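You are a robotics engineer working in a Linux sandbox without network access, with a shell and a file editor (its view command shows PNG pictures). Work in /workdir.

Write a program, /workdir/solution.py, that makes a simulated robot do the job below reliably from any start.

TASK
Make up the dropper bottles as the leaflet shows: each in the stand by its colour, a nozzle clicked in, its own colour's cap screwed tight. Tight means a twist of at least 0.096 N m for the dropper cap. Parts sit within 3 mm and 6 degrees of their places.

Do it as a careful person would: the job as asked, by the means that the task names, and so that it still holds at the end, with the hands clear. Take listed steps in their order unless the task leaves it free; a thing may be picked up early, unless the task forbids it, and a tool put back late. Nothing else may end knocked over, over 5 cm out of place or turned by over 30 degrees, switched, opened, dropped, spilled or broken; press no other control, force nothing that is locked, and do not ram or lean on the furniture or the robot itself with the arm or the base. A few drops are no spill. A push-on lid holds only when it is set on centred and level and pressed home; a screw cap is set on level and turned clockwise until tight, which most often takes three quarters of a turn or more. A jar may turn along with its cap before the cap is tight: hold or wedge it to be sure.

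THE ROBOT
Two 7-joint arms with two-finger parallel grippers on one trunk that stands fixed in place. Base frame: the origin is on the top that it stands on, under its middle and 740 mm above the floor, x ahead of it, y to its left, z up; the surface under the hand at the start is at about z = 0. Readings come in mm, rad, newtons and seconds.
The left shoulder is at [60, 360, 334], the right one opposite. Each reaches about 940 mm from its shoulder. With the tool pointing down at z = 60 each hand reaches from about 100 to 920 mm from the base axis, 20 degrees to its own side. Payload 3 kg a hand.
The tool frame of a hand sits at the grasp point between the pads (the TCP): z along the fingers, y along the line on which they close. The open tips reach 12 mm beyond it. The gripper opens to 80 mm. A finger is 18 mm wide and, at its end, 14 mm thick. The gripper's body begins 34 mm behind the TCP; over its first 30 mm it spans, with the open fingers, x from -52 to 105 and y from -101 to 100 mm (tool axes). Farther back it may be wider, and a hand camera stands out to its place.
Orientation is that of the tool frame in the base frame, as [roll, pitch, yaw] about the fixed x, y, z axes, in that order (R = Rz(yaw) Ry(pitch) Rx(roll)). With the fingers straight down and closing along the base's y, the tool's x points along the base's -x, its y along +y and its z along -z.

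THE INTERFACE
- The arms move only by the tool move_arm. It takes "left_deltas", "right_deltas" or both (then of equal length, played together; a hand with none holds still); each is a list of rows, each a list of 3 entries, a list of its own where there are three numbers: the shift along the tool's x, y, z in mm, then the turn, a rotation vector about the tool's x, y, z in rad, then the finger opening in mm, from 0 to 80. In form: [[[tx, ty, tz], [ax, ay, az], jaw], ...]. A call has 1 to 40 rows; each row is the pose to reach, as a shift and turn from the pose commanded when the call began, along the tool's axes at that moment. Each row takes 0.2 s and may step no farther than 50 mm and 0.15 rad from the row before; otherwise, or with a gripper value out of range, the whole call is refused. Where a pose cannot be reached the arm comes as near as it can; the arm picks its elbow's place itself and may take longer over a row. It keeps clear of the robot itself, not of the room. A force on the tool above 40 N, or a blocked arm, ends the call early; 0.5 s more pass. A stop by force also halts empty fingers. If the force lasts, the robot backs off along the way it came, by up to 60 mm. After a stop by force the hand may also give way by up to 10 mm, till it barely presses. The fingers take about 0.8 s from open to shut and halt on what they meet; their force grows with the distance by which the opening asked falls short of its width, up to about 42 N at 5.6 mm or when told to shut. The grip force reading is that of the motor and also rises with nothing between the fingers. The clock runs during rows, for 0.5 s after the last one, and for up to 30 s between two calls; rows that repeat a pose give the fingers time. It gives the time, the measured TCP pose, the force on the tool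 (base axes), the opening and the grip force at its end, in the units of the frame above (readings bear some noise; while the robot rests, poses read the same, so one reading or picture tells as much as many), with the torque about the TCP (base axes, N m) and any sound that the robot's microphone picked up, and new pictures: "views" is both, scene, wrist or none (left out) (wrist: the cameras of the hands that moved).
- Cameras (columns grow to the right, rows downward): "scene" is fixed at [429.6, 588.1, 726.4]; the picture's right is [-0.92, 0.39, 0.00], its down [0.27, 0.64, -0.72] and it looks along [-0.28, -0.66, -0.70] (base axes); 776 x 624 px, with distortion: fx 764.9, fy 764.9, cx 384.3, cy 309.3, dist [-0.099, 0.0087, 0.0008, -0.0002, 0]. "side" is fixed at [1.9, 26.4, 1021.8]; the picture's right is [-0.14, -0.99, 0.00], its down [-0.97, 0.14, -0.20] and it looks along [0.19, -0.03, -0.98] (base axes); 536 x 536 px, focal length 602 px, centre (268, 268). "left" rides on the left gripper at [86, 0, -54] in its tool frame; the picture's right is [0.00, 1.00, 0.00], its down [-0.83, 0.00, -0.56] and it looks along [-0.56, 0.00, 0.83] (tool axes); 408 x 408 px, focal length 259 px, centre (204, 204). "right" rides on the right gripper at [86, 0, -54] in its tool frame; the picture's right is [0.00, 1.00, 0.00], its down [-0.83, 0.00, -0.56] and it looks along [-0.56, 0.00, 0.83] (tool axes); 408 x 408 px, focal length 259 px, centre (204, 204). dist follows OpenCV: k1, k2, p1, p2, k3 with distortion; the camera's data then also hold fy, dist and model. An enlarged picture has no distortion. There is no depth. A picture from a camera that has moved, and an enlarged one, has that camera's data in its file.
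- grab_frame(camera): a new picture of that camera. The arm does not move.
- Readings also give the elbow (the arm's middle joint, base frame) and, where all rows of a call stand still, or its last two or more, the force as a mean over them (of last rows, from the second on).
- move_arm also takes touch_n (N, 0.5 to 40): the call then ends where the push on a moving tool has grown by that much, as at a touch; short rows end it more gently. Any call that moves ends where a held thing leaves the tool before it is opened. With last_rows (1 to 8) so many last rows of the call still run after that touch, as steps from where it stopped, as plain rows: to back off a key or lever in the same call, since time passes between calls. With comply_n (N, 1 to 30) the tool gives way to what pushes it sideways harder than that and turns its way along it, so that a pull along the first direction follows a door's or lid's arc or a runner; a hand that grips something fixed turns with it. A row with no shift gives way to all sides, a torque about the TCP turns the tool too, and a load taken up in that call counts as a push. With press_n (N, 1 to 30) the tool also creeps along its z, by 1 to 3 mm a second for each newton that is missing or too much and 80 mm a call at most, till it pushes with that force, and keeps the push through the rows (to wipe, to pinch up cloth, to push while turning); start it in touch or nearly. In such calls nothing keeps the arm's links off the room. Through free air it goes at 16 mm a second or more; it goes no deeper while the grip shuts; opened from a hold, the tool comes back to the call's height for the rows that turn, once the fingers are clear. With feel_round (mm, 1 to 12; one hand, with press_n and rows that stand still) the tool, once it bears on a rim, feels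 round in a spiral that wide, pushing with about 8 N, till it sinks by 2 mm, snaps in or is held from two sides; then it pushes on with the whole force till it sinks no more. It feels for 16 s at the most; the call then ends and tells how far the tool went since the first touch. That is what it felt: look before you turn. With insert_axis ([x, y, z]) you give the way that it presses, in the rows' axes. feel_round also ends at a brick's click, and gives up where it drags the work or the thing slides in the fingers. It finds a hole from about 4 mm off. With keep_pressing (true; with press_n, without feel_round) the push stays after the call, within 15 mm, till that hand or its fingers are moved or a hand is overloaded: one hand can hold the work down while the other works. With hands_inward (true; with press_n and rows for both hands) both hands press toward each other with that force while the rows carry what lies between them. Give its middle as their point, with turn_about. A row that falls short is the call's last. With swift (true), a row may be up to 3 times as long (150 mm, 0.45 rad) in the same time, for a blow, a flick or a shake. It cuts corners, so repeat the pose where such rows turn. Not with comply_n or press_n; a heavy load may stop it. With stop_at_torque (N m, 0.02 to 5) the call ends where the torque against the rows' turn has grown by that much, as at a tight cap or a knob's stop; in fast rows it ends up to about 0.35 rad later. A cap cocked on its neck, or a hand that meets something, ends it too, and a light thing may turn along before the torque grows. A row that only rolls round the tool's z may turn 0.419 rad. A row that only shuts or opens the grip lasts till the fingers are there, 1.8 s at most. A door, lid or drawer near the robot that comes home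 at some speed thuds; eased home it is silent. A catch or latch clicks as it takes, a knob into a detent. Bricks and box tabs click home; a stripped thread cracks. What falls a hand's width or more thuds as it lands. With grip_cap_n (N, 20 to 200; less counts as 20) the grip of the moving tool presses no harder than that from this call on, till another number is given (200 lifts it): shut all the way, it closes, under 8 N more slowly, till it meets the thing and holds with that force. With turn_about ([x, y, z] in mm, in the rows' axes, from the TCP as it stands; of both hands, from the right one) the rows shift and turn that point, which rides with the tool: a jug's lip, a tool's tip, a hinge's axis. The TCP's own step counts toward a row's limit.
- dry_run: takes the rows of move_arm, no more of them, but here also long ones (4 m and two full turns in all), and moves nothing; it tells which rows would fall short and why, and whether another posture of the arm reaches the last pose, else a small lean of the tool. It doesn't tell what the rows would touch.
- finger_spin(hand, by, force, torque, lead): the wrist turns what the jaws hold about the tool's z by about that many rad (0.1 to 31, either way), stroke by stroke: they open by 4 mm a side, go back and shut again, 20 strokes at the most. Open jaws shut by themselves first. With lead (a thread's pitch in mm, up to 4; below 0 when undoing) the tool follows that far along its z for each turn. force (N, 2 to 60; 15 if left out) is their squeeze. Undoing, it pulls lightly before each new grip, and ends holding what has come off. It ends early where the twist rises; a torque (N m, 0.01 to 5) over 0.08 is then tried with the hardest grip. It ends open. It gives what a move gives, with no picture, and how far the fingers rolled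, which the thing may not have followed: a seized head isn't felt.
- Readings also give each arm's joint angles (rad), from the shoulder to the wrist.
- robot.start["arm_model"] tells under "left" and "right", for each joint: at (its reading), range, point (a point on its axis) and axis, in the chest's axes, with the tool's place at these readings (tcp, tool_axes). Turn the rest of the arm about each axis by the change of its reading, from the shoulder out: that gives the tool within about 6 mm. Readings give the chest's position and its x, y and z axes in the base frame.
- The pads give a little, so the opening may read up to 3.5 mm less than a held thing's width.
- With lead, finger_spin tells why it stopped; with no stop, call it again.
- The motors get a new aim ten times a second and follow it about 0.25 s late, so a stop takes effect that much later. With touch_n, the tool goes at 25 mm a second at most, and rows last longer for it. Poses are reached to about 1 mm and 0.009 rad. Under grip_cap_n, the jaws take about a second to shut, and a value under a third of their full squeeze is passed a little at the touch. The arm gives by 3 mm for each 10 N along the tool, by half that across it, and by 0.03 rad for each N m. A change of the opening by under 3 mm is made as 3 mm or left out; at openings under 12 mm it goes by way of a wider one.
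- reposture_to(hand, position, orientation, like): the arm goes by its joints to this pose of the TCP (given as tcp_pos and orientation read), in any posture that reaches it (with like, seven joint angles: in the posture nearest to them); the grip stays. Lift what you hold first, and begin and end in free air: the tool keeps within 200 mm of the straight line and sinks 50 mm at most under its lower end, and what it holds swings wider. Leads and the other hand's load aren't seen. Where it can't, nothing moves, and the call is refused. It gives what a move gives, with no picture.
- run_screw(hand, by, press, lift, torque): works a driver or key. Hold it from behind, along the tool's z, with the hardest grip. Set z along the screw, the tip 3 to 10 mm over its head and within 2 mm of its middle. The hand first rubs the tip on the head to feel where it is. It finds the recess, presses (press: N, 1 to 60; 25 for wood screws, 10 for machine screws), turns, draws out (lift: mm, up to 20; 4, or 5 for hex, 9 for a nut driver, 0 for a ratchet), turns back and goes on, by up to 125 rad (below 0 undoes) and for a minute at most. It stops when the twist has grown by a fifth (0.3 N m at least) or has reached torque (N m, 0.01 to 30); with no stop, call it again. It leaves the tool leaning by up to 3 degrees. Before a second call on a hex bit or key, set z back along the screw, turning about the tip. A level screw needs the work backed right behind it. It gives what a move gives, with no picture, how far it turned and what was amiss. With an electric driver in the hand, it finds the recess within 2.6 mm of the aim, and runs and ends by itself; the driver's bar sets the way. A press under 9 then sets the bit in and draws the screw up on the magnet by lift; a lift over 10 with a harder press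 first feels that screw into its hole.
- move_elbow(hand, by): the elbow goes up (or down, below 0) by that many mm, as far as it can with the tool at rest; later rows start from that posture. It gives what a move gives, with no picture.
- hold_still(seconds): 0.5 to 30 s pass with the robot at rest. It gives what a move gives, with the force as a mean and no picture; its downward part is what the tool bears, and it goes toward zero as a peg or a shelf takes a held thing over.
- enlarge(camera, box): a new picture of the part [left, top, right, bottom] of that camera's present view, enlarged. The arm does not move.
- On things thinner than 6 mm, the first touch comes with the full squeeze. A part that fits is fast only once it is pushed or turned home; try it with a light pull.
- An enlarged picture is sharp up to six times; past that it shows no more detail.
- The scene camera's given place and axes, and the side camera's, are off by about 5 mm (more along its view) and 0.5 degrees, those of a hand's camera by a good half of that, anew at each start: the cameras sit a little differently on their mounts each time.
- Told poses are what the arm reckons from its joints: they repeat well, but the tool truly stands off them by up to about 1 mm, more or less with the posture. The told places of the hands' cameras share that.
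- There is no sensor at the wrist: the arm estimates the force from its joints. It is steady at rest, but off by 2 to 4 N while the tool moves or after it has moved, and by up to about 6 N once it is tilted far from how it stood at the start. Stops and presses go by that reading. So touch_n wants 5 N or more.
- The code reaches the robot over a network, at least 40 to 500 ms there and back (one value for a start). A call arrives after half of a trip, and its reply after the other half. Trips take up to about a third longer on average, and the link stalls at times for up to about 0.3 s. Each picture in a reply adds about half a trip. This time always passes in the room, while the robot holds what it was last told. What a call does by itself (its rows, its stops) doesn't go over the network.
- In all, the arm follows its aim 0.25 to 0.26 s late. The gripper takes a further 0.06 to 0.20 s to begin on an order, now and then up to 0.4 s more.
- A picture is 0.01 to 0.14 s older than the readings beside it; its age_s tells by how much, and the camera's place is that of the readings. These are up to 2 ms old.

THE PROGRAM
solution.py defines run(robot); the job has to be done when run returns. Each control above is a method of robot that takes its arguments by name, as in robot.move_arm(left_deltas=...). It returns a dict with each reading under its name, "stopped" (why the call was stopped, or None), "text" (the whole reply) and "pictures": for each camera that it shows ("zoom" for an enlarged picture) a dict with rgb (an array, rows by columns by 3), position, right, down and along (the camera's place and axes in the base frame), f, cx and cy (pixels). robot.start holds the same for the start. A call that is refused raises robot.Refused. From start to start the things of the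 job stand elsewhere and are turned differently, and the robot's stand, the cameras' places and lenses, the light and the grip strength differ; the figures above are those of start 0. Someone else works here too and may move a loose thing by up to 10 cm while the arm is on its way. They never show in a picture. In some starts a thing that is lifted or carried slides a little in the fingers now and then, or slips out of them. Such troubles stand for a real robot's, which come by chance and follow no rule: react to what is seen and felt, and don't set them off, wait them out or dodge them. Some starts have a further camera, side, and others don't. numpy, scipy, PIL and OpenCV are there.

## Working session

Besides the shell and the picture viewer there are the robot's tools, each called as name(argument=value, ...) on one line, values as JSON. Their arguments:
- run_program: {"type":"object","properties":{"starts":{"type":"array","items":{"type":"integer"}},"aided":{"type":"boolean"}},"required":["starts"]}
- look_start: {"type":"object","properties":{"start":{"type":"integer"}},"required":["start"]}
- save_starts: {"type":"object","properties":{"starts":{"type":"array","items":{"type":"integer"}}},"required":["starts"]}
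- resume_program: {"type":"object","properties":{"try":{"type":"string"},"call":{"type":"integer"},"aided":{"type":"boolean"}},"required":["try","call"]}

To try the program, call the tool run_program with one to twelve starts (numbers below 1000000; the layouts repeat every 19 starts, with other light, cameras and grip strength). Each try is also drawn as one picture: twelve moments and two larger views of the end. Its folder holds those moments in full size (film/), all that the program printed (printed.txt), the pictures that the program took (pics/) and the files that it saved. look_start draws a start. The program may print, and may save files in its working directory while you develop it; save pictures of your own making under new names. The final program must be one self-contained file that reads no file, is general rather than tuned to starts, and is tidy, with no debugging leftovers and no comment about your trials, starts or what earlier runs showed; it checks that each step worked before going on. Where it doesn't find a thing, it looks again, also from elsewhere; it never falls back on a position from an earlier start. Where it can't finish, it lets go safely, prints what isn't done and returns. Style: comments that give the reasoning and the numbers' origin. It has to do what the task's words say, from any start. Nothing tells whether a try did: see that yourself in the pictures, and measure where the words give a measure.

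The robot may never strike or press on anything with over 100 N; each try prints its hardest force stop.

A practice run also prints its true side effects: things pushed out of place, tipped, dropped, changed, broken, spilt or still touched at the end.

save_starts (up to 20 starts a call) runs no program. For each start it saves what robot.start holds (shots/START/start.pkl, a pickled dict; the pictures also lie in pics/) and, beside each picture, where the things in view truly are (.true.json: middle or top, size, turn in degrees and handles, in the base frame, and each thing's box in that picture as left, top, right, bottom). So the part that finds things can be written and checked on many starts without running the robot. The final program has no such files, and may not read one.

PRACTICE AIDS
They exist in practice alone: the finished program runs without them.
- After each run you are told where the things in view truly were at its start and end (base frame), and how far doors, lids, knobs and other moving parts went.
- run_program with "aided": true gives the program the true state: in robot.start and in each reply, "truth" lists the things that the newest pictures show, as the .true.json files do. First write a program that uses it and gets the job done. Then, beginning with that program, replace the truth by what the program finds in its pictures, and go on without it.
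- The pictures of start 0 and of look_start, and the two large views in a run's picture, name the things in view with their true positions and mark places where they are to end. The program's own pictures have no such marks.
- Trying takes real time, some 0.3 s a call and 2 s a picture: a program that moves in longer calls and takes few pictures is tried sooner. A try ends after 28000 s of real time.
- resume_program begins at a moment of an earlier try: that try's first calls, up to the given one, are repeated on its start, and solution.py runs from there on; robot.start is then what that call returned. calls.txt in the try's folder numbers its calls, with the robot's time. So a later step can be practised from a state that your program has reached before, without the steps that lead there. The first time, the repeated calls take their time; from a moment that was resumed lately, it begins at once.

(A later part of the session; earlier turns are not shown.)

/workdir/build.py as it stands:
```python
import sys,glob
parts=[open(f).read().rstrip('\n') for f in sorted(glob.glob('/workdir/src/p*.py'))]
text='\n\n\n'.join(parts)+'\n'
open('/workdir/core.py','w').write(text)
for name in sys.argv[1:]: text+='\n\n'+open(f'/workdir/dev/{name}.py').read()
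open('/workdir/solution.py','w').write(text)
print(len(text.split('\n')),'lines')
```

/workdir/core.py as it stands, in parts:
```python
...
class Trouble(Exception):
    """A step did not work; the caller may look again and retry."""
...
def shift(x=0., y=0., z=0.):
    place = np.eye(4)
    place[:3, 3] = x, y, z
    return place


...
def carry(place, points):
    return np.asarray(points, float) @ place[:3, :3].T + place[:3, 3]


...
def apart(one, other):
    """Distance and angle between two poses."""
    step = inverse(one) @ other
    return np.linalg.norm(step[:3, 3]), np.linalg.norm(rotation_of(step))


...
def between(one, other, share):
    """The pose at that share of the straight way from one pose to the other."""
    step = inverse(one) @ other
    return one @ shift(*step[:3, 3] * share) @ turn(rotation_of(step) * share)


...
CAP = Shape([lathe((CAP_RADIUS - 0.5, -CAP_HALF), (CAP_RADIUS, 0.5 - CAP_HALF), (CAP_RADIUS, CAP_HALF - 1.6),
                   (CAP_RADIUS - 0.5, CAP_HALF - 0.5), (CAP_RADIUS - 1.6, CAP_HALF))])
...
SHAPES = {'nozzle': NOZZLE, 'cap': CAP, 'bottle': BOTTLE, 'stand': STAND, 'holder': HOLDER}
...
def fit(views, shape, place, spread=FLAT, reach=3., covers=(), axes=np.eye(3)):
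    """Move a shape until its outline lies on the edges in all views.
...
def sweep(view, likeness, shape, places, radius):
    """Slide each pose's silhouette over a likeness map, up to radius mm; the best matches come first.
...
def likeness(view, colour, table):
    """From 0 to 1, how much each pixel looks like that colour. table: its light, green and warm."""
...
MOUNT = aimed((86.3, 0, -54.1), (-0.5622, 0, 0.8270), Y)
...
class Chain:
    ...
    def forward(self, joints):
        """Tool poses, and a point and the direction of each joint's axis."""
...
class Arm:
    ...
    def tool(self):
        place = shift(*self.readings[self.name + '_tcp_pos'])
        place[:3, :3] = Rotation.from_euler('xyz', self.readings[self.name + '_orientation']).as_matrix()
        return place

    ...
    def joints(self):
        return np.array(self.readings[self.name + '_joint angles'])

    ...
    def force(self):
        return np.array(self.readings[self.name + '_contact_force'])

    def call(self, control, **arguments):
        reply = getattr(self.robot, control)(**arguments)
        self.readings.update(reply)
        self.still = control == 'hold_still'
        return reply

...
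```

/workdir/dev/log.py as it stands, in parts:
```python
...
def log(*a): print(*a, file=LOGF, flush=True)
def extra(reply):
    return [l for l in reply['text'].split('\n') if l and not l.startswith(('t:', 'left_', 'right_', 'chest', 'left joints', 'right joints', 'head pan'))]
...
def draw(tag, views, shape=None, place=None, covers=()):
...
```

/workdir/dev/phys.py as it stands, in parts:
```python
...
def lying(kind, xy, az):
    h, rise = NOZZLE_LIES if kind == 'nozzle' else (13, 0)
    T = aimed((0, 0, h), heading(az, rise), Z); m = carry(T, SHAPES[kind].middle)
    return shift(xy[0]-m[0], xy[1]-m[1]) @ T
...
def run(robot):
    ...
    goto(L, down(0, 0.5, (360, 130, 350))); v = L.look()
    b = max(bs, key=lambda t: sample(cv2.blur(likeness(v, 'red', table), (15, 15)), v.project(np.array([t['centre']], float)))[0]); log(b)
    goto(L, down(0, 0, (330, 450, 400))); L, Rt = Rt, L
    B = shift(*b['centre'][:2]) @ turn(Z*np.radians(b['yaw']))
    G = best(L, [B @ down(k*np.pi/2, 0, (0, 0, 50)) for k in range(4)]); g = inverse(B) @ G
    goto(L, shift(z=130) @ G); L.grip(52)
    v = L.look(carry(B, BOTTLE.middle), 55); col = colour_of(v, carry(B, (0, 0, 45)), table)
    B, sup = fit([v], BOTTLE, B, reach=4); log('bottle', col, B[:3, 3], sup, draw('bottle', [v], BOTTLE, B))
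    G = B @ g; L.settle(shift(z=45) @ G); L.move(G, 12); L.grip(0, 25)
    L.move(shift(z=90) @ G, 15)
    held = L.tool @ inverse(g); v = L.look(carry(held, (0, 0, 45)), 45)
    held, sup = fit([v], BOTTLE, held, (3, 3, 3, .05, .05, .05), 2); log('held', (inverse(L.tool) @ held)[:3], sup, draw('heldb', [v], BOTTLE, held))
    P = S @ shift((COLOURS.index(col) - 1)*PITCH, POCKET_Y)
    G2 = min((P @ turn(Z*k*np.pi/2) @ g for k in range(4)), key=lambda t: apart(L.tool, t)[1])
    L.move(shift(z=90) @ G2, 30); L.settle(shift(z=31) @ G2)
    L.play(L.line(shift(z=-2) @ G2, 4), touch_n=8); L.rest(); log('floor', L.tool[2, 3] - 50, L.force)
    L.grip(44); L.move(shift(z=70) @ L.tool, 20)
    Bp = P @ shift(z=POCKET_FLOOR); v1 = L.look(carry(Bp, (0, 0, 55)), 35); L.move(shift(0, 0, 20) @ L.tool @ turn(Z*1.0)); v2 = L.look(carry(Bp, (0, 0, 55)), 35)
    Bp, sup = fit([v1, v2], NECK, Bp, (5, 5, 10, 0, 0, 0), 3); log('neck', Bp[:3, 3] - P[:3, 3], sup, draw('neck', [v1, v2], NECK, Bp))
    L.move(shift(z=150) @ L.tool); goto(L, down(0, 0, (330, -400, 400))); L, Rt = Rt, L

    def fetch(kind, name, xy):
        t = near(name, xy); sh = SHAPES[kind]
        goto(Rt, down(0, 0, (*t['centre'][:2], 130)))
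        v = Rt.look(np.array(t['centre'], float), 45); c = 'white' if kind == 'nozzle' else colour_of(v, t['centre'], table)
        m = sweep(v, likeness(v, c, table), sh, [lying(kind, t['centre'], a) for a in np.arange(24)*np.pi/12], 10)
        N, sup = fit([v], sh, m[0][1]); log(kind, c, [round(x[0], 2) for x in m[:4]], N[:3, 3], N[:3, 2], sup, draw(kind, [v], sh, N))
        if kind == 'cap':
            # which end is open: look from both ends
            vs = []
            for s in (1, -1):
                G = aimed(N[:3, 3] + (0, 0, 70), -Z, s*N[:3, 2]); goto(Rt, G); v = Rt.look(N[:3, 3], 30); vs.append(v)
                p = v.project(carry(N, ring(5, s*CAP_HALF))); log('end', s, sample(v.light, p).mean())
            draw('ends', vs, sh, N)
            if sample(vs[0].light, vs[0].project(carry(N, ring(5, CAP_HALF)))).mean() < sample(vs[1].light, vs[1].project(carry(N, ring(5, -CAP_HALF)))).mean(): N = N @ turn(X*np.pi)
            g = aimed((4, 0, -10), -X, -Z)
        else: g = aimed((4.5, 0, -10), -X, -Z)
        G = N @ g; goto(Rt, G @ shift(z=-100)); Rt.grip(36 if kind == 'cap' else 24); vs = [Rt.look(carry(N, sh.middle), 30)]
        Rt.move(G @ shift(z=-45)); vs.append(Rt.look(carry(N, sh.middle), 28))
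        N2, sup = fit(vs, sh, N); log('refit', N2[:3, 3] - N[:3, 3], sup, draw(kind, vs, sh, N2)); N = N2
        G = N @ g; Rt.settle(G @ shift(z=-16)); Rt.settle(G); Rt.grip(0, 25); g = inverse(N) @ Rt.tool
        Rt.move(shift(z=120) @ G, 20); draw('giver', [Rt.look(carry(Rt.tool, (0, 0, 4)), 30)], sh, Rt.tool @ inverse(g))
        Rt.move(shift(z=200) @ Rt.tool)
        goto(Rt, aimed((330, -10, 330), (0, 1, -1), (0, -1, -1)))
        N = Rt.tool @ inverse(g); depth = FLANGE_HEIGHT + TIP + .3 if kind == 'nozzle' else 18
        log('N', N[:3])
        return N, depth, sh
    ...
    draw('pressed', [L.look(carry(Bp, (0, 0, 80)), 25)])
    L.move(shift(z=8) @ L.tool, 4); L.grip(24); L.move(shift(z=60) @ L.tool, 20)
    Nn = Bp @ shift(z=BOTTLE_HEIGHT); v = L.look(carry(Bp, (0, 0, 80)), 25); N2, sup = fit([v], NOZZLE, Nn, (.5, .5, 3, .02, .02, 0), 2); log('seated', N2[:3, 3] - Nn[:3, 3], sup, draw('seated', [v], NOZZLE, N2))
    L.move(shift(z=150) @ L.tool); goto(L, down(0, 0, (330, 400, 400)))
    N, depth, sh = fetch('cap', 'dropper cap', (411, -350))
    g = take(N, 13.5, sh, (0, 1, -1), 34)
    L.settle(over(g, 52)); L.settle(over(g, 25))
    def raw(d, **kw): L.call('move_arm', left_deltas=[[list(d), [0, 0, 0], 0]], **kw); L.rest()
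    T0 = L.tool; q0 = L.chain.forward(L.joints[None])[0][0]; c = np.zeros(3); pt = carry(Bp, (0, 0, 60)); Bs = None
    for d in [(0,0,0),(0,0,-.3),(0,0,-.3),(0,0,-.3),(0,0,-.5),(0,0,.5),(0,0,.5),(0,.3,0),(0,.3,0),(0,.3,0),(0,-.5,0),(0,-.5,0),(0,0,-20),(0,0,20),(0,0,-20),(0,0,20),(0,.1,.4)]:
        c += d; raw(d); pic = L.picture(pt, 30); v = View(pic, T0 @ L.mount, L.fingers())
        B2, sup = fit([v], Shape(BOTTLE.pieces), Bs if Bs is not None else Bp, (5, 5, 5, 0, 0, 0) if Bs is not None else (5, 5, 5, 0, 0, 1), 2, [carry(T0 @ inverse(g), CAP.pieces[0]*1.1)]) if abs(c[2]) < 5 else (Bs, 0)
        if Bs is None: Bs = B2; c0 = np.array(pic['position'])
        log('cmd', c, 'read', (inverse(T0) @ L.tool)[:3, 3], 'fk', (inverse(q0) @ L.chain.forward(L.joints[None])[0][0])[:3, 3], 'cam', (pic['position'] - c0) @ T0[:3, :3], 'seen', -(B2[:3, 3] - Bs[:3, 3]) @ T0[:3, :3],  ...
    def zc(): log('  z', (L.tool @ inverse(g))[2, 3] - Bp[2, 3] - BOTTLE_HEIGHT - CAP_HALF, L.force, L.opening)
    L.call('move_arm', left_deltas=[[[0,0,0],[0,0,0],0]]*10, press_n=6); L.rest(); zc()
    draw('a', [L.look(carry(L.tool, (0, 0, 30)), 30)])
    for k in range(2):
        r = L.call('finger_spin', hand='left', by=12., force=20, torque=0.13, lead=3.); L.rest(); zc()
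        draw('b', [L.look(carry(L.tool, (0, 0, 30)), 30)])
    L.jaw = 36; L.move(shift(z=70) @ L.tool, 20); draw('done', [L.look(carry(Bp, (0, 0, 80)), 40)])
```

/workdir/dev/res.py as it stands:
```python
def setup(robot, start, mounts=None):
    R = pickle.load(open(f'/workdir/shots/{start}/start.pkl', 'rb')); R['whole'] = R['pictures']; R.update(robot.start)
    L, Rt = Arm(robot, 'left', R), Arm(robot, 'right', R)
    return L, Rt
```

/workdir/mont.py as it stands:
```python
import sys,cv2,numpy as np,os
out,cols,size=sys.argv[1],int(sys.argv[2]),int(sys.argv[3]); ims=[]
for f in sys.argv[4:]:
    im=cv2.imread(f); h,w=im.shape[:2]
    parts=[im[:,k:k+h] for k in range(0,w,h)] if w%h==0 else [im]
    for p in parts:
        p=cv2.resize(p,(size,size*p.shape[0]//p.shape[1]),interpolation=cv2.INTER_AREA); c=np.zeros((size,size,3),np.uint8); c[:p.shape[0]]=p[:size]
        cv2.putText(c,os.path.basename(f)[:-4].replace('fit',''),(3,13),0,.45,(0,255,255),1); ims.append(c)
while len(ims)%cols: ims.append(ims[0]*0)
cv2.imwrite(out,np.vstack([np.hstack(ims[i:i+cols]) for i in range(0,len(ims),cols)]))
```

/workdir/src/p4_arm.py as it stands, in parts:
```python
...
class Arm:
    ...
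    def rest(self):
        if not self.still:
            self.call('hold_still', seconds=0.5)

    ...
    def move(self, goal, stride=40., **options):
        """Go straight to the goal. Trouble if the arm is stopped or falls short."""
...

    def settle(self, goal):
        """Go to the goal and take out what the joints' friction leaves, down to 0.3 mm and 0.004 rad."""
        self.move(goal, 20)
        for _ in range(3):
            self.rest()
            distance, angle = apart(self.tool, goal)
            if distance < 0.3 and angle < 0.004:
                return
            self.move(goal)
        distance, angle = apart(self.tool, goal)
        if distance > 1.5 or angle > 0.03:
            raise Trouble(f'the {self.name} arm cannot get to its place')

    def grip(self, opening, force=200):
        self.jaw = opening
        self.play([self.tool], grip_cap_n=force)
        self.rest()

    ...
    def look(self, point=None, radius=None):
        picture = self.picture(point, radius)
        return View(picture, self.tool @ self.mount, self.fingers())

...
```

View /workdir/v/a.png

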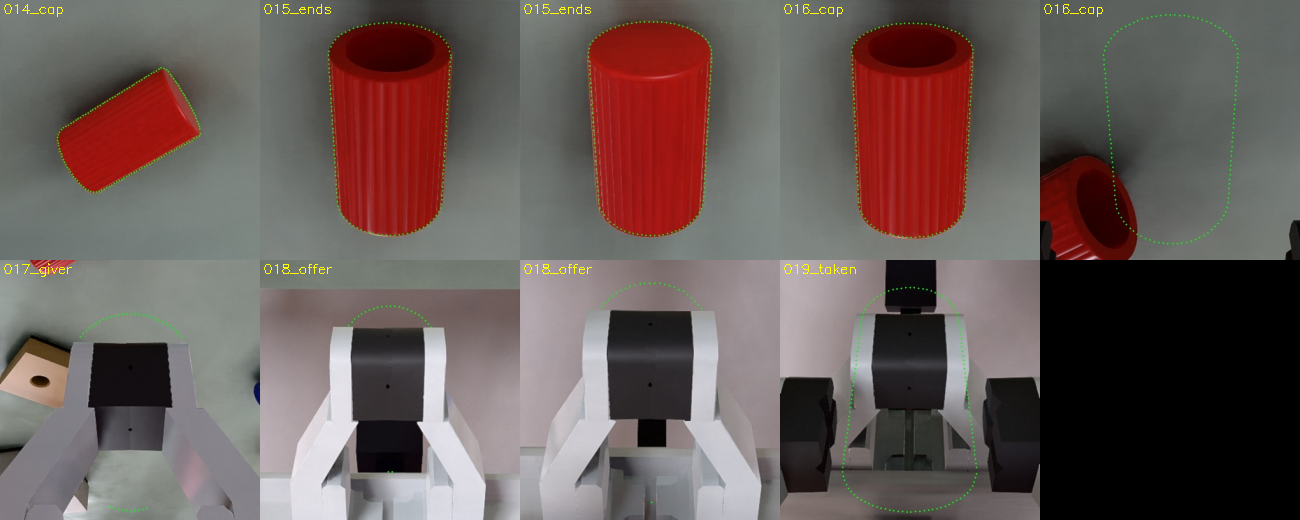

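```bash
cd /workdir && python - <<'E'
s=open('dev/phys.py').read()
s=s.replace("t = near(name, xy); sh = SHAPES[kind]","t = near(name, xy) if len(xy) == 2 else dict(centre=xy); sh = SHAPES[kind]")
s=s.replace("        N2, sup = fit(vs, sh, N); log('refit'","""        if fit(vs[1:], sh, N)[1] < .6:
            Rt.move(G @ shift(z=-120)); v = Rt.look()
            m = sweep(v, likeness(v, c, table), sh, [lying(kind, N[:3, 3], a) for a in np.arange(24)*np.pi/12], 110)
            return fetch(kind, name, carry(m[0][1], sh.middle))
        N2, sup = fit(vs, sh, N); log('refit'""")
a=s.index("    T0 = L.tool; q0"); b=s.index("    def zc()")
s=s[:a]+s[b:]
s=s.replace("[[[0,0,0],[0,0,0],0]]*10, press_n=6)","[[[0,0,0],[0,0,0],0]]*10, press_n=8, feel_round=3)")
open('dev/phys.py','w').write(s)
s=open('src/p4_arm.py').read()
a=s.index("    def settle("); b=s.index("    def grip(")
s=s[:a]+'''    def settle(self, goal):
        """Go to the goal and take out what the joints' friction leaves, by halves since they move in jerks."""
        self.move(goal, 20)
        for _ in range(4):
            self.rest()
            distance, angle = apart(self.tool, goal)
            if distance < 0.55 and angle < 0.008:
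                return
            self.move(between(self.tool, goal, 0.5 if distance < 2 else 1))
        distance, angle = apart(self.tool, goal)
        if distance > 1.5 or angle > 0.03:
            raise Trouble(f'the {self.name} arm cannot get to its place')

'''+s[b:]
open('src/p4_arm.py','w').write(s)
E
python build.py log phys
```

```text
856 lines
```

run_program(starts=[1], aided=true)

```text
start 1: the program ran to its end; ended at 339 s after 221 calls; force stops 0; side effects: none; picture: runs/011_start1/film.png
truly, at the start (base frame, mm): bottle stand middle [350.0, 29.0, 13.0], turned 48.0 degrees; paint bottle middle [245.0, 188.0, 39.0], turned -118.0 degrees; paint bottle middle [421.0, 212.0, 39.0], turned 36.0 degrees; paint bottle middle [121.0, 53.0, 39.0], turned 84.0 degrees; dropper nozzle middle [203.0, -149.0, 6.0], turned -25.0 degrees; dropper cap middle [411.0, -350.0, 13.0], turned -57.0 degrees; dropper nozzle middle [296.0, -118.0, 6.0], turned -177.0 degrees; dropper cap middle [141.0, -183.0, 13.0], turned 129.0 degrees; dropper nozzle middle [413.0, -217.0, 6.0], turned 133.0 degrees; dropper cap middle [222.0, -266.0, 13.0], turned -81.0 degrees; dropper leaflet middle [587.0, -85.0, 133.0], turned -85.0 degrees; box lid middle [595.0, 460.0, 147.0], turned -90.0 degrees; paint pot middle [630.0, -470.0, 44.0], turned -93.0 degrees; nozzle holder middle [330.0, -175.0, 8.0], turned -90.0 degrees; paint pot middle [580.0, -560.0, 44.0], turned -66.0 degrees; storage box middle [595.0, 460.0, 76.0], turned -90.0 degrees
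truly, at the end (base frame, mm): bottle stand middle [349.0, 29.0, 13.0], turned 48.0 degrees; paint bottle middle [298.0, -11.0, 43.0], turned -131.0 degrees; paint bottle middle [421.0, 212.0, 39.0], turned 36.0 degrees; paint bottle middle [121.0, 53.0, 39.0], turned 84.0 degrees; dropper nozzle middle [203.0, -149.0, 6.0], turned -25.0 degrees; dropper cap middle [298.0, -11.0, 90.0], turned 50.0 degrees; dropper nozzle middle [296.0, -118.0, 6.0], turned -177.0 degrees; dropper cap middle [141.0, -183.0, 13.0], turned 129.0 degrees; dropper nozzle middle [298.0, -11.0, 92.0], turned 124.0 degrees; dropper cap middle [222.0, -266.0, 13.0], turned -81.0 degrees; nozzle holder middle [330.0, -175.0, 8.0], turned -90.0 degrees; dropper leaflet middle [587.0, -85.0, 133.0], turned -85.0 degrees
```

```bash
cd /workdir && d=$(ls -d runs/* | tail -1); grep "snap" $d/log.txt | cut -c1-130; tail -12 $d/log.txt | cut -c1-500; tail -14 $d/calls.txt; cd $d;  python ../../mont.py ../../v/a.png 4 300 $(ls fit* | tail -4)
```

```text
144.1 l hold_still {'seconds': 0.5} p=[300.1, -13.2, 97.2] F=[-4.2, 3.6, 17.3] M=[-0.07, -0.02, 0.09] w=10.8 g=22.4 ['heard: snap'
 [ 0.59  0.11 13.67]] 1.0 20
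227.9 l move_arm  p=[298.7, -13.5, 146.1] F=[-2.4, 0.9, 1.8] M=[-0.16, -0.43, 0.16] w=26.0 g=24.1 
229.7 l move_arm  p=[298.4, -13.4, 146.3] F=[-2.1, 0.7, 1.6] M=[-0.15, -0.39, 0.15] w=26.0 g=24.7 
231.7 l move_arm  p=[299.5, -13.5, 120.2] F=[-1.0, -0.1, 0.9] M=[-0.13, -0.18, 0.23] w=26.0 g=25.0 
233.6 l move_arm  p=[299.2, -13.3, 119.2] F=[-1.0, -0.3, 0.8] M=[-0.12, -0.22, 0.25] w=26.0 g=24.9 
252.2 l move_arm {'press_n': 8, 'feel_round': 3} p=[298.7, -8.8, 111.8] F=[-1.3, -2.7, 8.2] M=[-0.39, -0.29, 0.07] w=25.8 g=24.0 ['the left tool went since the first touch: [-0.8, 4.9, -0.4]']
  z -4.337459706709623 [-1.1 -2.9  8.1] 25.8
306.1 l finger_spin {'by': 12.0, 'force': 20, 'torque': 0.13, 'lead': 3.0} p=[297.4, -10.9, 109.2] F=[-1.1, -0.7, 0.0] M=[-0.1, -0.19, 0.06] w=39.8 g=0.1 ['fingers rolled: 12.008', 'strokes: 6']
  z -6.937015959159126 [-1.2 -0.7  0. ] 39.8
334.9 l finger_spin {'by': 12.0, 'force': 20, 'torque': 0.13, 'lead': 3.0} p=[296.4, -11.4, 107.3] F=[-0.6, 0.4, 0.3] M=[-0.16, -0.1, -0.05] w=38.9 g=0.0 ['fingers rolled: 4.712', 'strokes: 4', 'stopped: the twist at the wrist rose to the torque asked for']
  z -8.933479455948074 [-0.5  0.4  0.2] 38.9
337.4 l move_arm  p=[295.9, -11.5, 177.7] F=[-1.0, 0.3, -0.6] M=[-0.16, -0.19, -0.08] w=35.9 g=0.1 
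208 233.6 s move_arm
209 234.6 s hold_still
210 252.2 s move_arm
211 253.3 s hold_still
212 253.3 s enlarge
213 306.1 s finger_spin
214 307.2 s hold_still
215 307.2 s enlarge
216 334.9 s finger_spin
217 335.9 s hold_still
218 336.0 s enlarge
219 337.4 s move_arm
220 338.5 s hold_still
221 338.5 s enlarge
```

View /workdir/v/a.png

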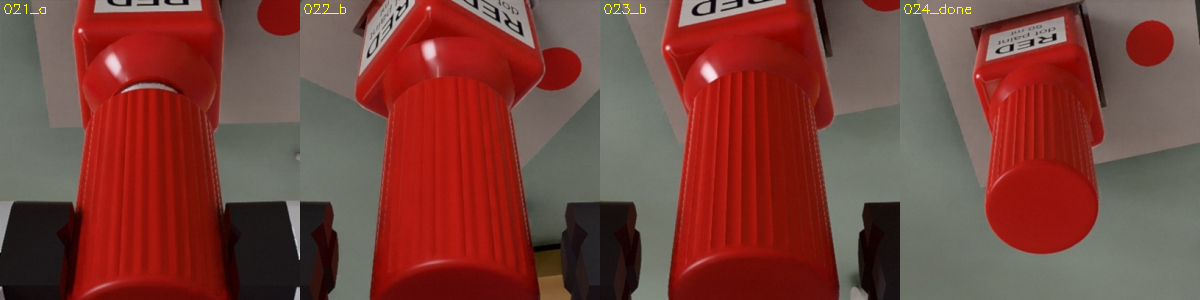

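```bash
cd /workdir && cat > dev/cap2.py <<'E'
def run(robot):
    L, Rt = setup(robot, 1); L.jaw = 36; L.mount = shift(0.99, .13, -2.84) @ MOUNT
    def back():
        L.grip(36); d = -(L.joints[6] - L.chain.low[6] - 0.3) 
        q = L.joints.copy(); 
        # find sign: a positive roll about tool z changes joint 7 by
        s = np.sign(L.chain.forward(q[None])[2][0, 6] @ L.tool[:3, 2])
        room = (q[6] - L.chain.low[6] if s > 0 else L.chain.high[6] - q[6]) - 0.3
        n = int(room/0.4) + 1
        L.call('move_arm', left_deltas=[[[0, 0, 0], [0, 0, -room*(k+1)/n], 36] for k in range(n)]); L.rest()
    back(); L.move(shift(z=-3) @ L.tool); L.grip(0); total = 0
    for k in range(70):
        if k == 22: back(); L.grip(0)
        st = 0.15 if k < 22 else 0.1
        r = L.call('move_arm', left_deltas=[[[0, 0, 0], [0, 0, st], 0]], press_n=5); total += st; L.rest()
        log(f'turn {total:.2f} q7 {L.joints[6]} z {L.tool[2,3]} Mz {r["left_moment"][2]} {L.readings["left_moment"][2]} F {L.force} w {L.opening}', extra(r))
    L.grip(36); L.move(shift(z=70) @ L.tool, 20); draw('done', [L.look()])
E
python build.py log res cap2
```

```text
758 lines
```

resume_program(try="011_start1", call=215, aided=true)

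```text
start 1: the program ran to its end; ended at 459 s after 158 calls; force stops 0; side effects: dropper red cap is still touched; picture: runs/012_start1/film.png
truly, at the start (base frame, mm): bottle stand middle [350.0, 29.0, 13.0], turned 48.0 degrees; paint bottle middle [245.0, 188.0, 39.0], turned -118.0 degrees; paint bottle middle [421.0, 212.0, 39.0], turned 36.0 degrees; paint bottle middle [121.0, 53.0, 39.0], turned 84.0 degrees; dropper nozzle middle [203.0, -149.0, 6.0], turned -25.0 degrees; dropper cap middle [411.0, -350.0, 13.0], turned -57.0 degrees; dropper nozzle middle [296.0, -118.0, 6.0], turned -177.0 degrees; dropper cap middle [141.0, -183.0, 13.0], turned 129.0 degrees; dropper nozzle middle [413.0, -217.0, 6.0], turned 133.0 degrees; dropper cap middle [222.0, -266.0, 13.0], turned -81.0 degrees; dropper leaflet middle [587.0, -85.0, 133.0], turned -85.0 degrees; box lid middle [595.0, 460.0, 147.0], turned -90.0 degrees; paint pot middle [630.0, -470.0, 44.0], turned -93.0 degrees; nozzle holder middle [330.0, -175.0, 8.0], turned -90.0 degrees; paint pot middle [580.0, -560.0, 44.0], turned -66.0 degrees; storage box middle [595.0, 460.0, 76.0], turned -90.0 degrees
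truly, at the end (base frame, mm): bottle stand middle [348.0, 30.0, 13.0], turned 47.0 degrees; paint bottle middle [294.0, -11.0, 113.0], turned -134.0 degrees; paint bottle middle [421.0, 212.0, 39.0], turned 36.0 degrees; paint bottle middle [121.0, 53.0, 39.0], turned 84.0 degrees; dropper nozzle middle [203.0, -149.0, 6.0], turned -25.0 degrees; dropper cap middle [293.0, -12.0, 160.0], turned 56.0 degrees; dropper nozzle middle [296.0, -118.0, 6.0], turned -177.0 degrees; dropper cap middle [141.0, -183.0, 13.0], turned 129.0 degrees; dropper nozzle middle [293.0, -12.0, 161.0], turned 121.0 degrees; dropper cap middle [222.0, -266.0, 13.0], turned -81.0 degrees; nozzle holder middle [330.0, -175.0, 8.0], turned -90.0 degrees; dropper leaflet middle [587.0, -85.0, 133.0], turned -85.0 degrees
```

```bash
cd /workdir && d=$(ls -d runs/* | tail -1); grep "^turn\|heard" $d/log.txt | cut -c1-110
```

```text
turn 0.15 q7 1.569 z 106.1 Mz 0.21 0.21 F [-2.  -0.9  3.7] w 26.0 []
turn 0.30 q7 1.424 z 106.0 Mz 0.12 0.13 F [-1.9 -1.3  4.2] w 26.0 []
turn 0.45 q7 1.271 z 105.9 Mz 0.11 0.09 F [-2.1  0.6  6.9] w 26.0 []
turn 0.60 q7 1.138 z 105.8 Mz 0.12 0.1 F [-0.6  0.1  4.7] w 26.0 []
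turn 0.75 q7 0.984 z 105.7 Mz 0.08 0.09 F [-0.6  0.1  4.6] w 26.0 []
turn 0.90 q7 0.843 z 105.7 Mz 0.0 0.0 F [-1.9  0.1  4.3] w 26.0 []
turn 1.05 q7 0.695 z 105.7 Mz -0.03 -0.02 F [-2.2  0.3  3.3] w 25.8 []
turn 1.20 q7 0.559 z 105.6 Mz 0.2 0.16 F [-1.  -0.4  7. ] w 25.8 []
turn 1.35 q7 0.41 z 105.6 Mz 0.08 0.1 F [-1.9 -0.8  5.1] w 25.8 []
turn 1.50 q7 0.265 z 105.6 Mz 0.06 0.09 F [-1.9  0.1  5. ] w 25.8 []
turn 1.65 q7 0.119 z 105.5 Mz 0.04 0.06 F [-1.8  0.2  4.6] w 25.8 []
turn 1.80 q7 -0.031 z 105.5 Mz 0.02 0.06 F [-3.3  0.   6.2] w 25.8 []
turn 1.95 q7 -0.168 z 105.5 Mz -0.01 -0.02 F [-1.4 -0.6  3.9] w 25.8 []
turn 2.10 q7 -0.307 z 105.4 Mz 0.09 0.07 F [-1.4  0.8  6.6] w 25.8 []
turn 2.25 q7 -0.469 z 105.3 Mz 0.09 0.11 F [-2.1 -0.7  3.8] w 25.8 []
turn 2.40 q7 -0.606 z 105.2 Mz 0.12 0.11 F [-2.2 -0.3  3.2] w 25.8 []
turn 2.55 q7 -0.745 z 105.2 Mz 0.03 0.02 F [-1.3  0.2  4.2] w 25.5 []
turn 2.70 q7 -0.894 z 105.0 Mz 0.13 0.12 F [-1.5 -0.8  3.1] w 25.5 []
turn 2.85 q7 -1.03 z 105.0 Mz 0.06 0.05 F [-1.6  1.3  5.7] w 25.5 []
turn 3.00 q7 -1.159 z 105.0 Mz 0.05 0.04 F [-1.3 -0.4  3.7] w 25.5 []
turn 3.15 q7 -1.309 z 104.9 Mz -0.05 -0.02 F [-1.5 -1.4  3.2] w 25.5 []
turn 3.30 q7 -1.445 z 104.8 Mz 0.06 0.04 F [-1.2 -0.6  5.4] w 25.5 []
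turn 3.40 q7 1.557 z 105.9 Mz 0.08 0.06 F [-1.3 -0.1  4.3] w 26.0 []
turn 3.50 q7 1.459 z 105.8 Mz 0.12 0.1 F [-1.9  0.2  4.4] w 26.0 []
turn 3.60 q7 1.368 z 105.7 Mz 0.09 0.12 F [-0.9  1.2  4.2] w 26.0 []
turn 3.70 q7 1.269 z 105.7 Mz 0.08 0.1 F [-1.6 -0.3  7.2] w 26.0 []
turn 3.80 q7 1.164 z 105.7 Mz 0.02 0.01 F [ 0.1 -0.9  4.9] w 26.0 []
turn 3.90 q7 1.082 z 105.6 Mz -0.01 0.01 F [ 0.5 -0.2  5.2] w 26.0 []
turn 4.00 q7 0.977 z 105.5 Mz 0.07 0.12 F [ 0.5 -1.1  5.1] w 26.0 []
turn 4.10 q7 0.887 z 105.5 Mz 0.06 0.06 F [-1.  -2.2  4.8] w 26.0 []
turn 4.20 q7 0.796 z 105.5 Mz 0.11 0.09 F [ 0.2 -1.3  5. ] w 26.0 []
turn 4.30 q7 0.696 z 105.5 Mz 0.09 0.11 F [-0.2 -1.2  4.9] w 26.0 []
turn 4.40 q7 0.59 z 105.4 Mz 0.11 0.15 F [-0.7 -1.5  4.7] w 26.0 []
turn 4.50 q7 0.503 z 105.4 Mz 0.13 0.11 F [ 0.5 -1.4  4.5] w 26.0 []
turn 4.60 q7 0.394 z 105.4 Mz 0.08 0.07 F [-0.7 -1.3  4.8] w 26.0 []
turn 4.70 q7 0.311 z 105.4 Mz 0.01 0.03 F [ 0.1 -1.5  5.1] w 26.0 []
turn 4.80 q7 0.209 z 105.4 Mz 0.04 0.04 F [-1.4  0.8  6.4] w 26.0 []
turn 4.90 q7 0.119 z 105.5 Mz 0.1 0.09 F [-0.1  0.   3.8] w 26.0 []
turn 5.00 q7 0.019 z 105.4 Mz 0.11 0.11 F [-0.4 -0.3  3.4] w 26.0 []
turn 5.10 q7 -0.087 z 105.3 Mz 0.13 0.13 F [-0.4  0.2  7.3] w 26.0 []
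turn 5.20 q7 -0.183 z 105.3 Mz 0.13 0.15 F [-0.3 -0.9  4.3] w 26.0 []
turn 5.30 q7 -0.278 z 105.0 Mz 0.13 0.13 F [-0.2  0.4  4.4] w 26.0 []
turn 5.40 q7 -0.372 z 105.0 Mz 0.06 0.05 F [-0.5 -1.3  6.3] w 26.0 []
turn 5.50 q7 -0.461 z 105.0 Mz 0.0 0.06 F [ 0.3 -1.2  3.7] w 26.0 []
turn 5.60 q7 -0.553 z 104.9 Mz 0.06 0.05 F [-1.5  1.5  6.7] w 26.0 []
turn 5.70 q7 -0.656 z 104.9 Mz 0.1 0.1 F [-0.1  0.   3. ] w 26.0 []
turn 5.80 q7 -0.745 z 104.8 Mz 0.06 0.04 F [0.8 1.6 6.2] w 26.0 []
turn 5.90 q7 -0.845 z 104.8 Mz 0.08 0.1 F [-2.1  0.1  2.8] w 26.0 []
turn 6.00 q7 -0.925 z 104.8 Mz 0.11 0.11 F [0.8 1.  4.6] w 26.0 []
turn 6.10 q7 -1.031 z 104.7 Mz 0.07 0.03 F [ 0.7 -1.1  4.7] w 26.0 []
turn 6.20 q7 -1.127 z 104.6 Mz -0.01 0.03 F [ 0.2 -0.8  3.8] w 26.0 []
turn 6.30 q7 -1.216 z 104.6 Mz 0.1 0.08 F [ 0.3 -1.6  5. ] w 26.0 []
turn 6.40 q7 -1.314 z 104.6 Mz 0.0 0.01 F [-0.4 -1.7  5.7] w 25.8 []
turn 6.50 q7 -1.408 z 104.5 Mz 0.12 0.1 F [-0.8 -1.   5.9] w 25.8 []
turn 6.60 q7 -1.503 z 104.5 Mz 0.27 0.25 F [-0.6 -1.7  5.4] w 25.8 []
turn 6.70 q7 -1.597 z 104.5 Mz 0.0 -0.01 F [ 0.8 -0.5  6.5] w 25.8 []
turn 6.80 q7 -1.686 z 104.6 Mz 0.04 0.05 F [ 0.2 -2.5  3. ] w 25.8 []
turn 6.90 q7 -1.798 z 104.4 Mz 0.04 0.07 F [-0.2  0.4  6.4] w 25.8 []
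turn 7.00 q7 -1.874 z 104.5 Mz 0.07 0.07 F [ 0.5 -1.5  4. ] w 25.8 []
turn 7.10 q7 -1.974 z 104.5 Mz 0.12 0.14 F [ 1.  -0.5  4.6] w 25.8 []
turn 7.20 q7 -2.061 z 104.4 Mz 0.14 0.11 F [-0.3 -0.8  4.9] w 25.8 []
turn 7.30 q7 -2.161 z 104.4 Mz 0.09 0.09 F [-1.  -1.7  5.6] w 25.8 []
turn 7.40 q7 -2.25 z 104.3 Mz -0.03 0.01 F [-1.1 -1.3  5.2] w 25.8 []
turn 7.50 q7 -2.353 z 104.2 Mz 0.02 0.05 F [-0.9 -0.4  4.8] w 25.8 []
turn 7.60 q7 -2.438 z 104.2 Mz 0.09 0.1 F [-1.6 -1.6  4.3] w 25.8 []
turn 7.70 q7 -2.531 z 104.2 Mz 0.06 0.08 F [-1.4 -2.   4.6] w 25.8 []
turn 7.80 q7 -2.621 z 104.1 Mz 0.11 0.1 F [-1.8 -2.3  5.1] w 25.8 []
turn 7.90 q7 -2.712 z 104.2 Mz 0.11 0.1 F [-2.6 -2.5  5.1] w 25.8 []
turn 8.00 q7 -2.798 z 104.2 Mz 0.19 0.14 F [-3.7 -2.6  5.3] w 25.8 []
turn 8.10 q7 -2.89 z 104.1 Mz 0.1 0.07 F [-2.5 -1.1  3.9] w 25.8 []
```

```bash
cd /workdir && d=$(ls -d runs/* | tail -1); head -5 $d/log.txt | cut -c1-200; sed -n '48,53p' $d/log.txt | cut -c1-200; tail -3 $d/log.txt | cut -c1-300;  cd $d;  python ../../mont.py ../../v/a.png 3 400 fit* film/$(ls film | tail -1) film/$(ls film | tail -3 | head -1)
```

```text
308.6 l move_arm {'grip_cap_n': 200} p=[297.2, -11.0, 109.1] F=[-1.1, -0.7, 0.0] M=[-0.05, -0.19, 0.05] w=35.9 g=0.0 
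311.4 l move_arm  p=[296.7, -10.6, 108.6] F=[-1.1, -0.3, -1.4] M=[0.03, -0.16, 0.14] w=35.9 g=0.0 
313.2 l move_arm  p=[296.7, -11.1, 106.4] F=[-0.9, -0.1, -0.7] M=[0.08, -0.12, 0.23] w=35.9 g=0.1 
314.2 l move_arm {'grip_cap_n': 200} p=[296.7, -11.2, 106.4] F=[-0.8, -0.3, -0.7] M=[0.06, -0.14, 0.23] w=26.0 g=49.9 
316.3 l move_arm {'press_n': 5} p=[297.4, -11.6, 106.1] F=[-2.0, -0.9, 3.8] M=[-0.09, -0.15, 0.21] w=26.0 g=49.8 
turn 3.30 q7 -1.445 z 104.8 Mz 0.06 0.04 F [-1.2 -0.6  5.4] w 25.5 []
357.7 l move_arm {'grip_cap_n': 200} p=[297.1, -11.3, 104.7] F=[-2.3, 0.3, -0.3] M=[-0.03, -0.33, 0.07] w=35.4 g=0.1 
361.4 l move_arm  p=[297.8, -11.9, 106.1] F=[-0.7, -0.2, 6.7] M=[0.01, -0.08, -0.02] w=35.4 g=0.0 
363.4 l move_arm {'grip_cap_n': 200} p=[297.1, -11.8, 105.9] F=[-0.1, 1.5, 6.7] M=[0.09, -0.05, 0.0] w=26.0 g=49.6 
365.2 l move_arm {'press_n': 5} p=[297.5, -11.6, 105.9] F=[-1.6, -0.1, 4.3] M=[-0.06, -0.11, 0.08] w=26.0 g=50.4 
turn 3.40 q7 1.557 z 105.9 Mz 0.08 0.06 F [-1.3 -0.1  4.3] w 26.0 []
turn 8.10 q7 -2.89 z 104.1 Mz 0.1 0.07 F [-2.5 -1.1  3.9] w 25.8 []
455.0 l move_arm {'grip_cap_n': 200} p=[297.4, -11.9, 104.2] F=[-0.8, 1.8, 0.0] M=[-0.04, -0.25, 0.17] w=35.4 g=0.1 
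457.4 l move_arm  p=[296.7, -11.2, 173.5] F=[-0.6, 0.7, -0.9] M=[-0.26, -0.12, -0.05] w=35.6 g=0.0 
```

View /workdir/v/a.png

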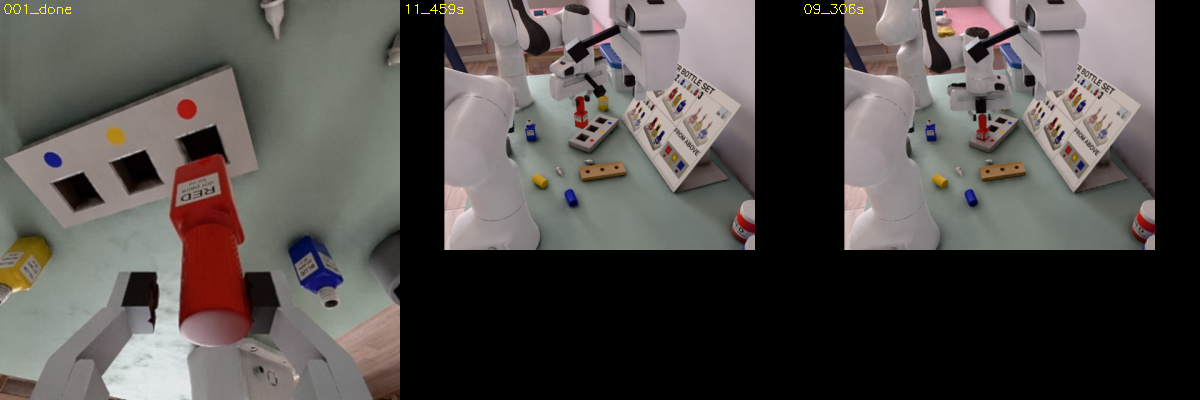

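```bash
cd /workdir && cat > dev/cap2.py <<'E'
def run(robot):
    L, Rt = setup(robot, 1); L.jaw = 36; L.mount = shift(0.99, .13, -2.84) @ MOUNT
    C = shift(298, -11, 92)
    def capz():
        v = L.look(C[:3, 3], 35); N, s = fit([v], CAP, C, (3, 3, 4, .03, .03, 0), 3); log('CAP', N[:3, 3], N[:3, 2], s, L.opening, L.force, draw('c', [v], CAP, N))
    def back():
        L.grip(40); capz(); room = L.chain.high[6] - L.joints[6] - 0.3
        n = int(room/0.4) + 1
        L.call('move_arm', left_deltas=[[[0, 0, 0], [0, 0, -room*(k+1)/n], 40] for k in range(n)]); L.rest(); capz()
    back(); L.move(shift(z=-5) @ L.tool); total = 0
    for stroke in range(3):
        L.grip(0, 20); out = []
        for k in range(20):
            st = 0.2
            r = L.call('move_arm', left_deltas=[[[0, 0, 0], [0, 0, st], 0]], press_n=5); total += st
            out.append(f'{L.joints[6]:.2f}:{r["left_moment"][2]:.2f}:{L.tool[2,3]:.1f}' + str(extra(r) or ''))
        log('turn', ' '.join(out), L.opening); back()
    L.move(shift(z=70) @ L.tool, 20); draw('done', [L.look()])
E
python build.py log res cap2
```

```text
759 lines
```

resume_program(try="011_start1", call=215, aided=true)

```text
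start 1: the program ran to its end; ended at 393 s after 94 calls; force stops 0; side effects: none; picture: runs/013_start1/film.png
truly, at the start (base frame, mm): bottle stand middle [350.0, 29.0, 13.0], turned 48.0 degrees; paint bottle middle [245.0, 188.0, 39.0], turned -118.0 degrees; paint bottle middle [421.0, 212.0, 39.0], turned 36.0 degrees; paint bottle middle [121.0, 53.0, 39.0], turned 84.0 degrees; dropper nozzle middle [203.0, -149.0, 6.0], turned -25.0 degrees; dropper cap middle [411.0, -350.0, 13.0], turned -57.0 degrees; dropper nozzle middle [296.0, -118.0, 6.0], turned -177.0 degrees; dropper cap middle [141.0, -183.0, 13.0], turned 129.0 degrees; dropper nozzle middle [413.0, -217.0, 6.0], turned 133.0 degrees; dropper cap middle [222.0, -266.0, 13.0], turned -81.0 degrees; dropper leaflet middle [587.0, -85.0, 133.0], turned -85.0 degrees; box lid middle [595.0, 460.0, 147.0], turned -90.0 degrees; paint pot middle [630.0, -470.0, 44.0], turned -93.0 degrees; nozzle holder middle [330.0, -175.0, 8.0], turned -90.0 degrees; paint pot middle [580.0, -560.0, 44.0], turned -66.0 degrees; storage box middle [595.0, 460.0, 76.0], turned -90.0 degrees
truly, at the end (base frame, mm): bottle stand middle [385.0, 58.0, 13.0], turned 52.0 degrees; paint bottle middle [340.0, 15.0, 46.0], turned -128.0 degrees; paint bottle middle [421.0, 212.0, 39.0], turned 36.0 degrees; paint bottle middle [121.0, 53.0, 39.0], turned 84.0 degrees; dropper nozzle middle [203.0, -149.0, 6.0], turned -25.0 degrees; dropper cap middle [344.0, 19.0, 93.0], turned 53.0 degrees; dropper nozzle middle [296.0, -118.0, 6.0], turned -177.0 degrees; dropper cap middle [141.0, -183.0, 13.0], turned 129.0 degrees; dropper cap middle [222.0, -266.0, 13.0], turned -81.0 degrees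; nozzle holder middle [330.0, -175.0, 8.0], turned -90.0 degrees; dropper leaflet middle [591.0, -84.0, 133.0], turned -87.0 degrees
```

```bash
cd /workdir && d=$(ls -d runs/* | tail -1); grep "^turn\|heard\|^CAP" $d/log.txt | cut -c1-700
```

```text
CAP [298.28 -11.35  93.37] [-0.    0.01  1.  ] 0.8913043478260869 39.8 [-1.1 -0.7  0. ] 1
CAP [297.62 -11.17  93.13] [ 0. -0.  1.] 0.8633093525179856 39.8 [-1.5  0.  -0.5] 2
turn 1.52:0.09:104.1 1.33:0.21:104.0 1.14:0.08:103.8 0.93:-0.04:103.7 0.75:0.03:103.6 0.56:0.15:103.6 0.38:0.11:103.5 0.18:0.10:103.5 -0.01:-0.07:103.4 -0.21:0.12:103.3 -0.40:0.10:103.2 -0.59:0.00:103.2 -0.78:0.13:103.0 -0.96:0.12:103.0 -1.16:-0.01:102.8 -1.33:0.02:102.8 -1.52:0.11:102.7 -1.71:0.06:102.6 -1.91:0.05:102.5 -2.09:0.14:102.4 26.0
CAP [297.98 -11.5   91.32] [ 0. -0.  1.] 0.9071428571428571 40.0 [-1.   0.5  0.9] 3
CAP [297.75 -10.49  91.41] [-0.   -0.01  1.  ] 0.900709219858156 40.0 [-0.8  1.   0. ] 4
turn 1.41:0.07:100.5 1.22:0.08:100.5 1.02:0.18:100.3 0.83:0.18:100.3 0.64:0.19:100.2 0.46:0.38:100.2 0.26:0.22:100.5 0.08:0.37:100.9 -0.12:0.30:101.1 -0.31:0.13:101.6 -0.51:0.03:101.1 -0.68:0.13:101.0 -0.87:0.06:99.7['stopped in row 1 (left hand): the held thing left the tool; the commanded pose is now the measured one'] -1.04:0.21:98.5 -1.24:0.16:97.9 -1.41:0.12:97.4 -1.60:0.06:97.9 -1.79:0.12:98.1 -1.97:0.18:97.8 -2.15:0.17:98.4 0.0
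CAP [297.76 -11.82  92.  ] [-0.01 -0.05  1.  ] 0.2937062937062937 40.0 [-1.3  1.1 -0.5] 5
CAP [296.82 -11.75  91.95] [ 0.02 -0.02  1.  ] 0.2222222222222222 39.8 [-4.8 -0.2  1.1] 6
turn 1.34:0.14:93.8 1.17:0.23:91.9 0.98:0.13:90.5 0.79:0.03:89.1 0.62:0.10:87.2 0.44:0.12:85.2 0.24:0.16:84.1 0.08:0.06:82.9 -0.10:0.06:81.3 -0.29:0.16:79.7 -0.45:0.18:78.2 -0.63:0.14:77.5 -0.81:0.14:78.5 -0.99:0.21:78.9 -1.16:0.21:79.1 -1.34:0.15:79.1 -1.53:0.16:79.0 -1.71:0.11:78.8 -1.89:0.09:78.0 -2.05:0.16:77.0 0.2
CAP [299.43 -13.77  91.62] [-0.01 -0.06  1.  ] 0.31313131313131315 40.2 [-1.6 -0.6  0.2] 7
CAP [297.39 -10.64  90.  ] [-0.01  0.02  1.  ] 0.37735849056603776 40.2 [-0.1 -0.3  1. ] 8
```

```bash
cd /workdir && python - <<'E'
s=open('dev/cap2.py').read()
a=s.index("    for stroke in range(3)")
s=s[:a]+'''    L.grip(0, 25)
    L.call('move_arm', left_deltas=[[[0, 0, 0], [0, 0, .3*(k+1)], 0] for k in range(10)], press_n=5, stop_at_torque=0.3); back()
    L.grip(0, 35); out = []
    L.call('move_arm', left_deltas=[[[0, 0, 0], [0, 0, 0], 0]]*8, press_n=18, keep_pressing=True)
    for k in range(60):
        r = L.call('move_arm', left_deltas=[[[0, 0, 0], [0, 0, .06], 0]], press_n=18, keep_pressing=True)
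        log('turn', f'{L.joints[6]:.2f} Mz {r["left_moment"][2]:.2f}', L.tool[:3, 3], L.force, L.opening, extra(r) or '')
        if r['stopped'] or np.hypot(*L.force[:2]) > 9: break
    L.grip(40); capz(); L.move(shift(z=70) @ L.tool, 20); draw('done', [L.look()])
'''
open('dev/cap2.py','w').write(s)
E
python build.py log res cap2
```

```text
760 lines
```

resume_program(try="011_start1", call=215, aided=true)

```text
start 1: the program ran to its end; ended at 382 s after 85 calls; force stops 0; side effects: none; picture: runs/014_start1/film.png
truly, at the start (base frame, mm): bottle stand middle [350.0, 29.0, 13.0], turned 48.0 degrees; paint bottle middle [245.0, 188.0, 39.0], turned -118.0 degrees; paint bottle middle [421.0, 212.0, 39.0], turned 36.0 degrees; paint bottle middle [121.0, 53.0, 39.0], turned 84.0 degrees; dropper nozzle middle [203.0, -149.0, 6.0], turned -25.0 degrees; dropper cap middle [411.0, -350.0, 13.0], turned -57.0 degrees; dropper nozzle middle [296.0, -118.0, 6.0], turned -177.0 degrees; dropper cap middle [141.0, -183.0, 13.0], turned 129.0 degrees; dropper nozzle middle [413.0, -217.0, 6.0], turned 133.0 degrees; dropper cap middle [222.0, -266.0, 13.0], turned -81.0 degrees; dropper leaflet middle [587.0, -85.0, 133.0], turned -85.0 degrees; box lid middle [595.0, 460.0, 147.0], turned -90.0 degrees; paint pot middle [630.0, -470.0, 44.0], turned -93.0 degrees; nozzle holder middle [330.0, -175.0, 8.0], turned -90.0 degrees; paint pot middle [580.0, -560.0, 44.0], turned -66.0 degrees; storage box middle [595.0, 460.0, 76.0], turned -90.0 degrees
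truly, at the end (base frame, mm): bottle stand middle [349.0, 29.0, 13.0], turned 48.0 degrees; paint bottle middle [298.0, -11.0, 43.0], turned -135.0 degrees; paint bottle middle [421.0, 212.0, 39.0], turned 36.0 degrees; paint bottle middle [121.0, 53.0, 39.0], turned 84.0 degrees; dropper nozzle middle [203.0, -149.0, 6.0], turned -25.0 degrees; dropper cap middle [298.0, -11.0, 90.0], turned 46.0 degrees; dropper nozzle middle [296.0, -118.0, 6.0], turned -177.0 degrees; dropper cap middle [141.0, -183.0, 13.0], turned 129.0 degrees; dropper cap middle [222.0, -266.0, 13.0], turned -81.0 degrees; nozzle holder middle [330.0, -175.0, 8.0], turned -90.0 degrees; dropper leaflet middle [587.0, -85.0, 133.0], turned -85.0 degrees
```

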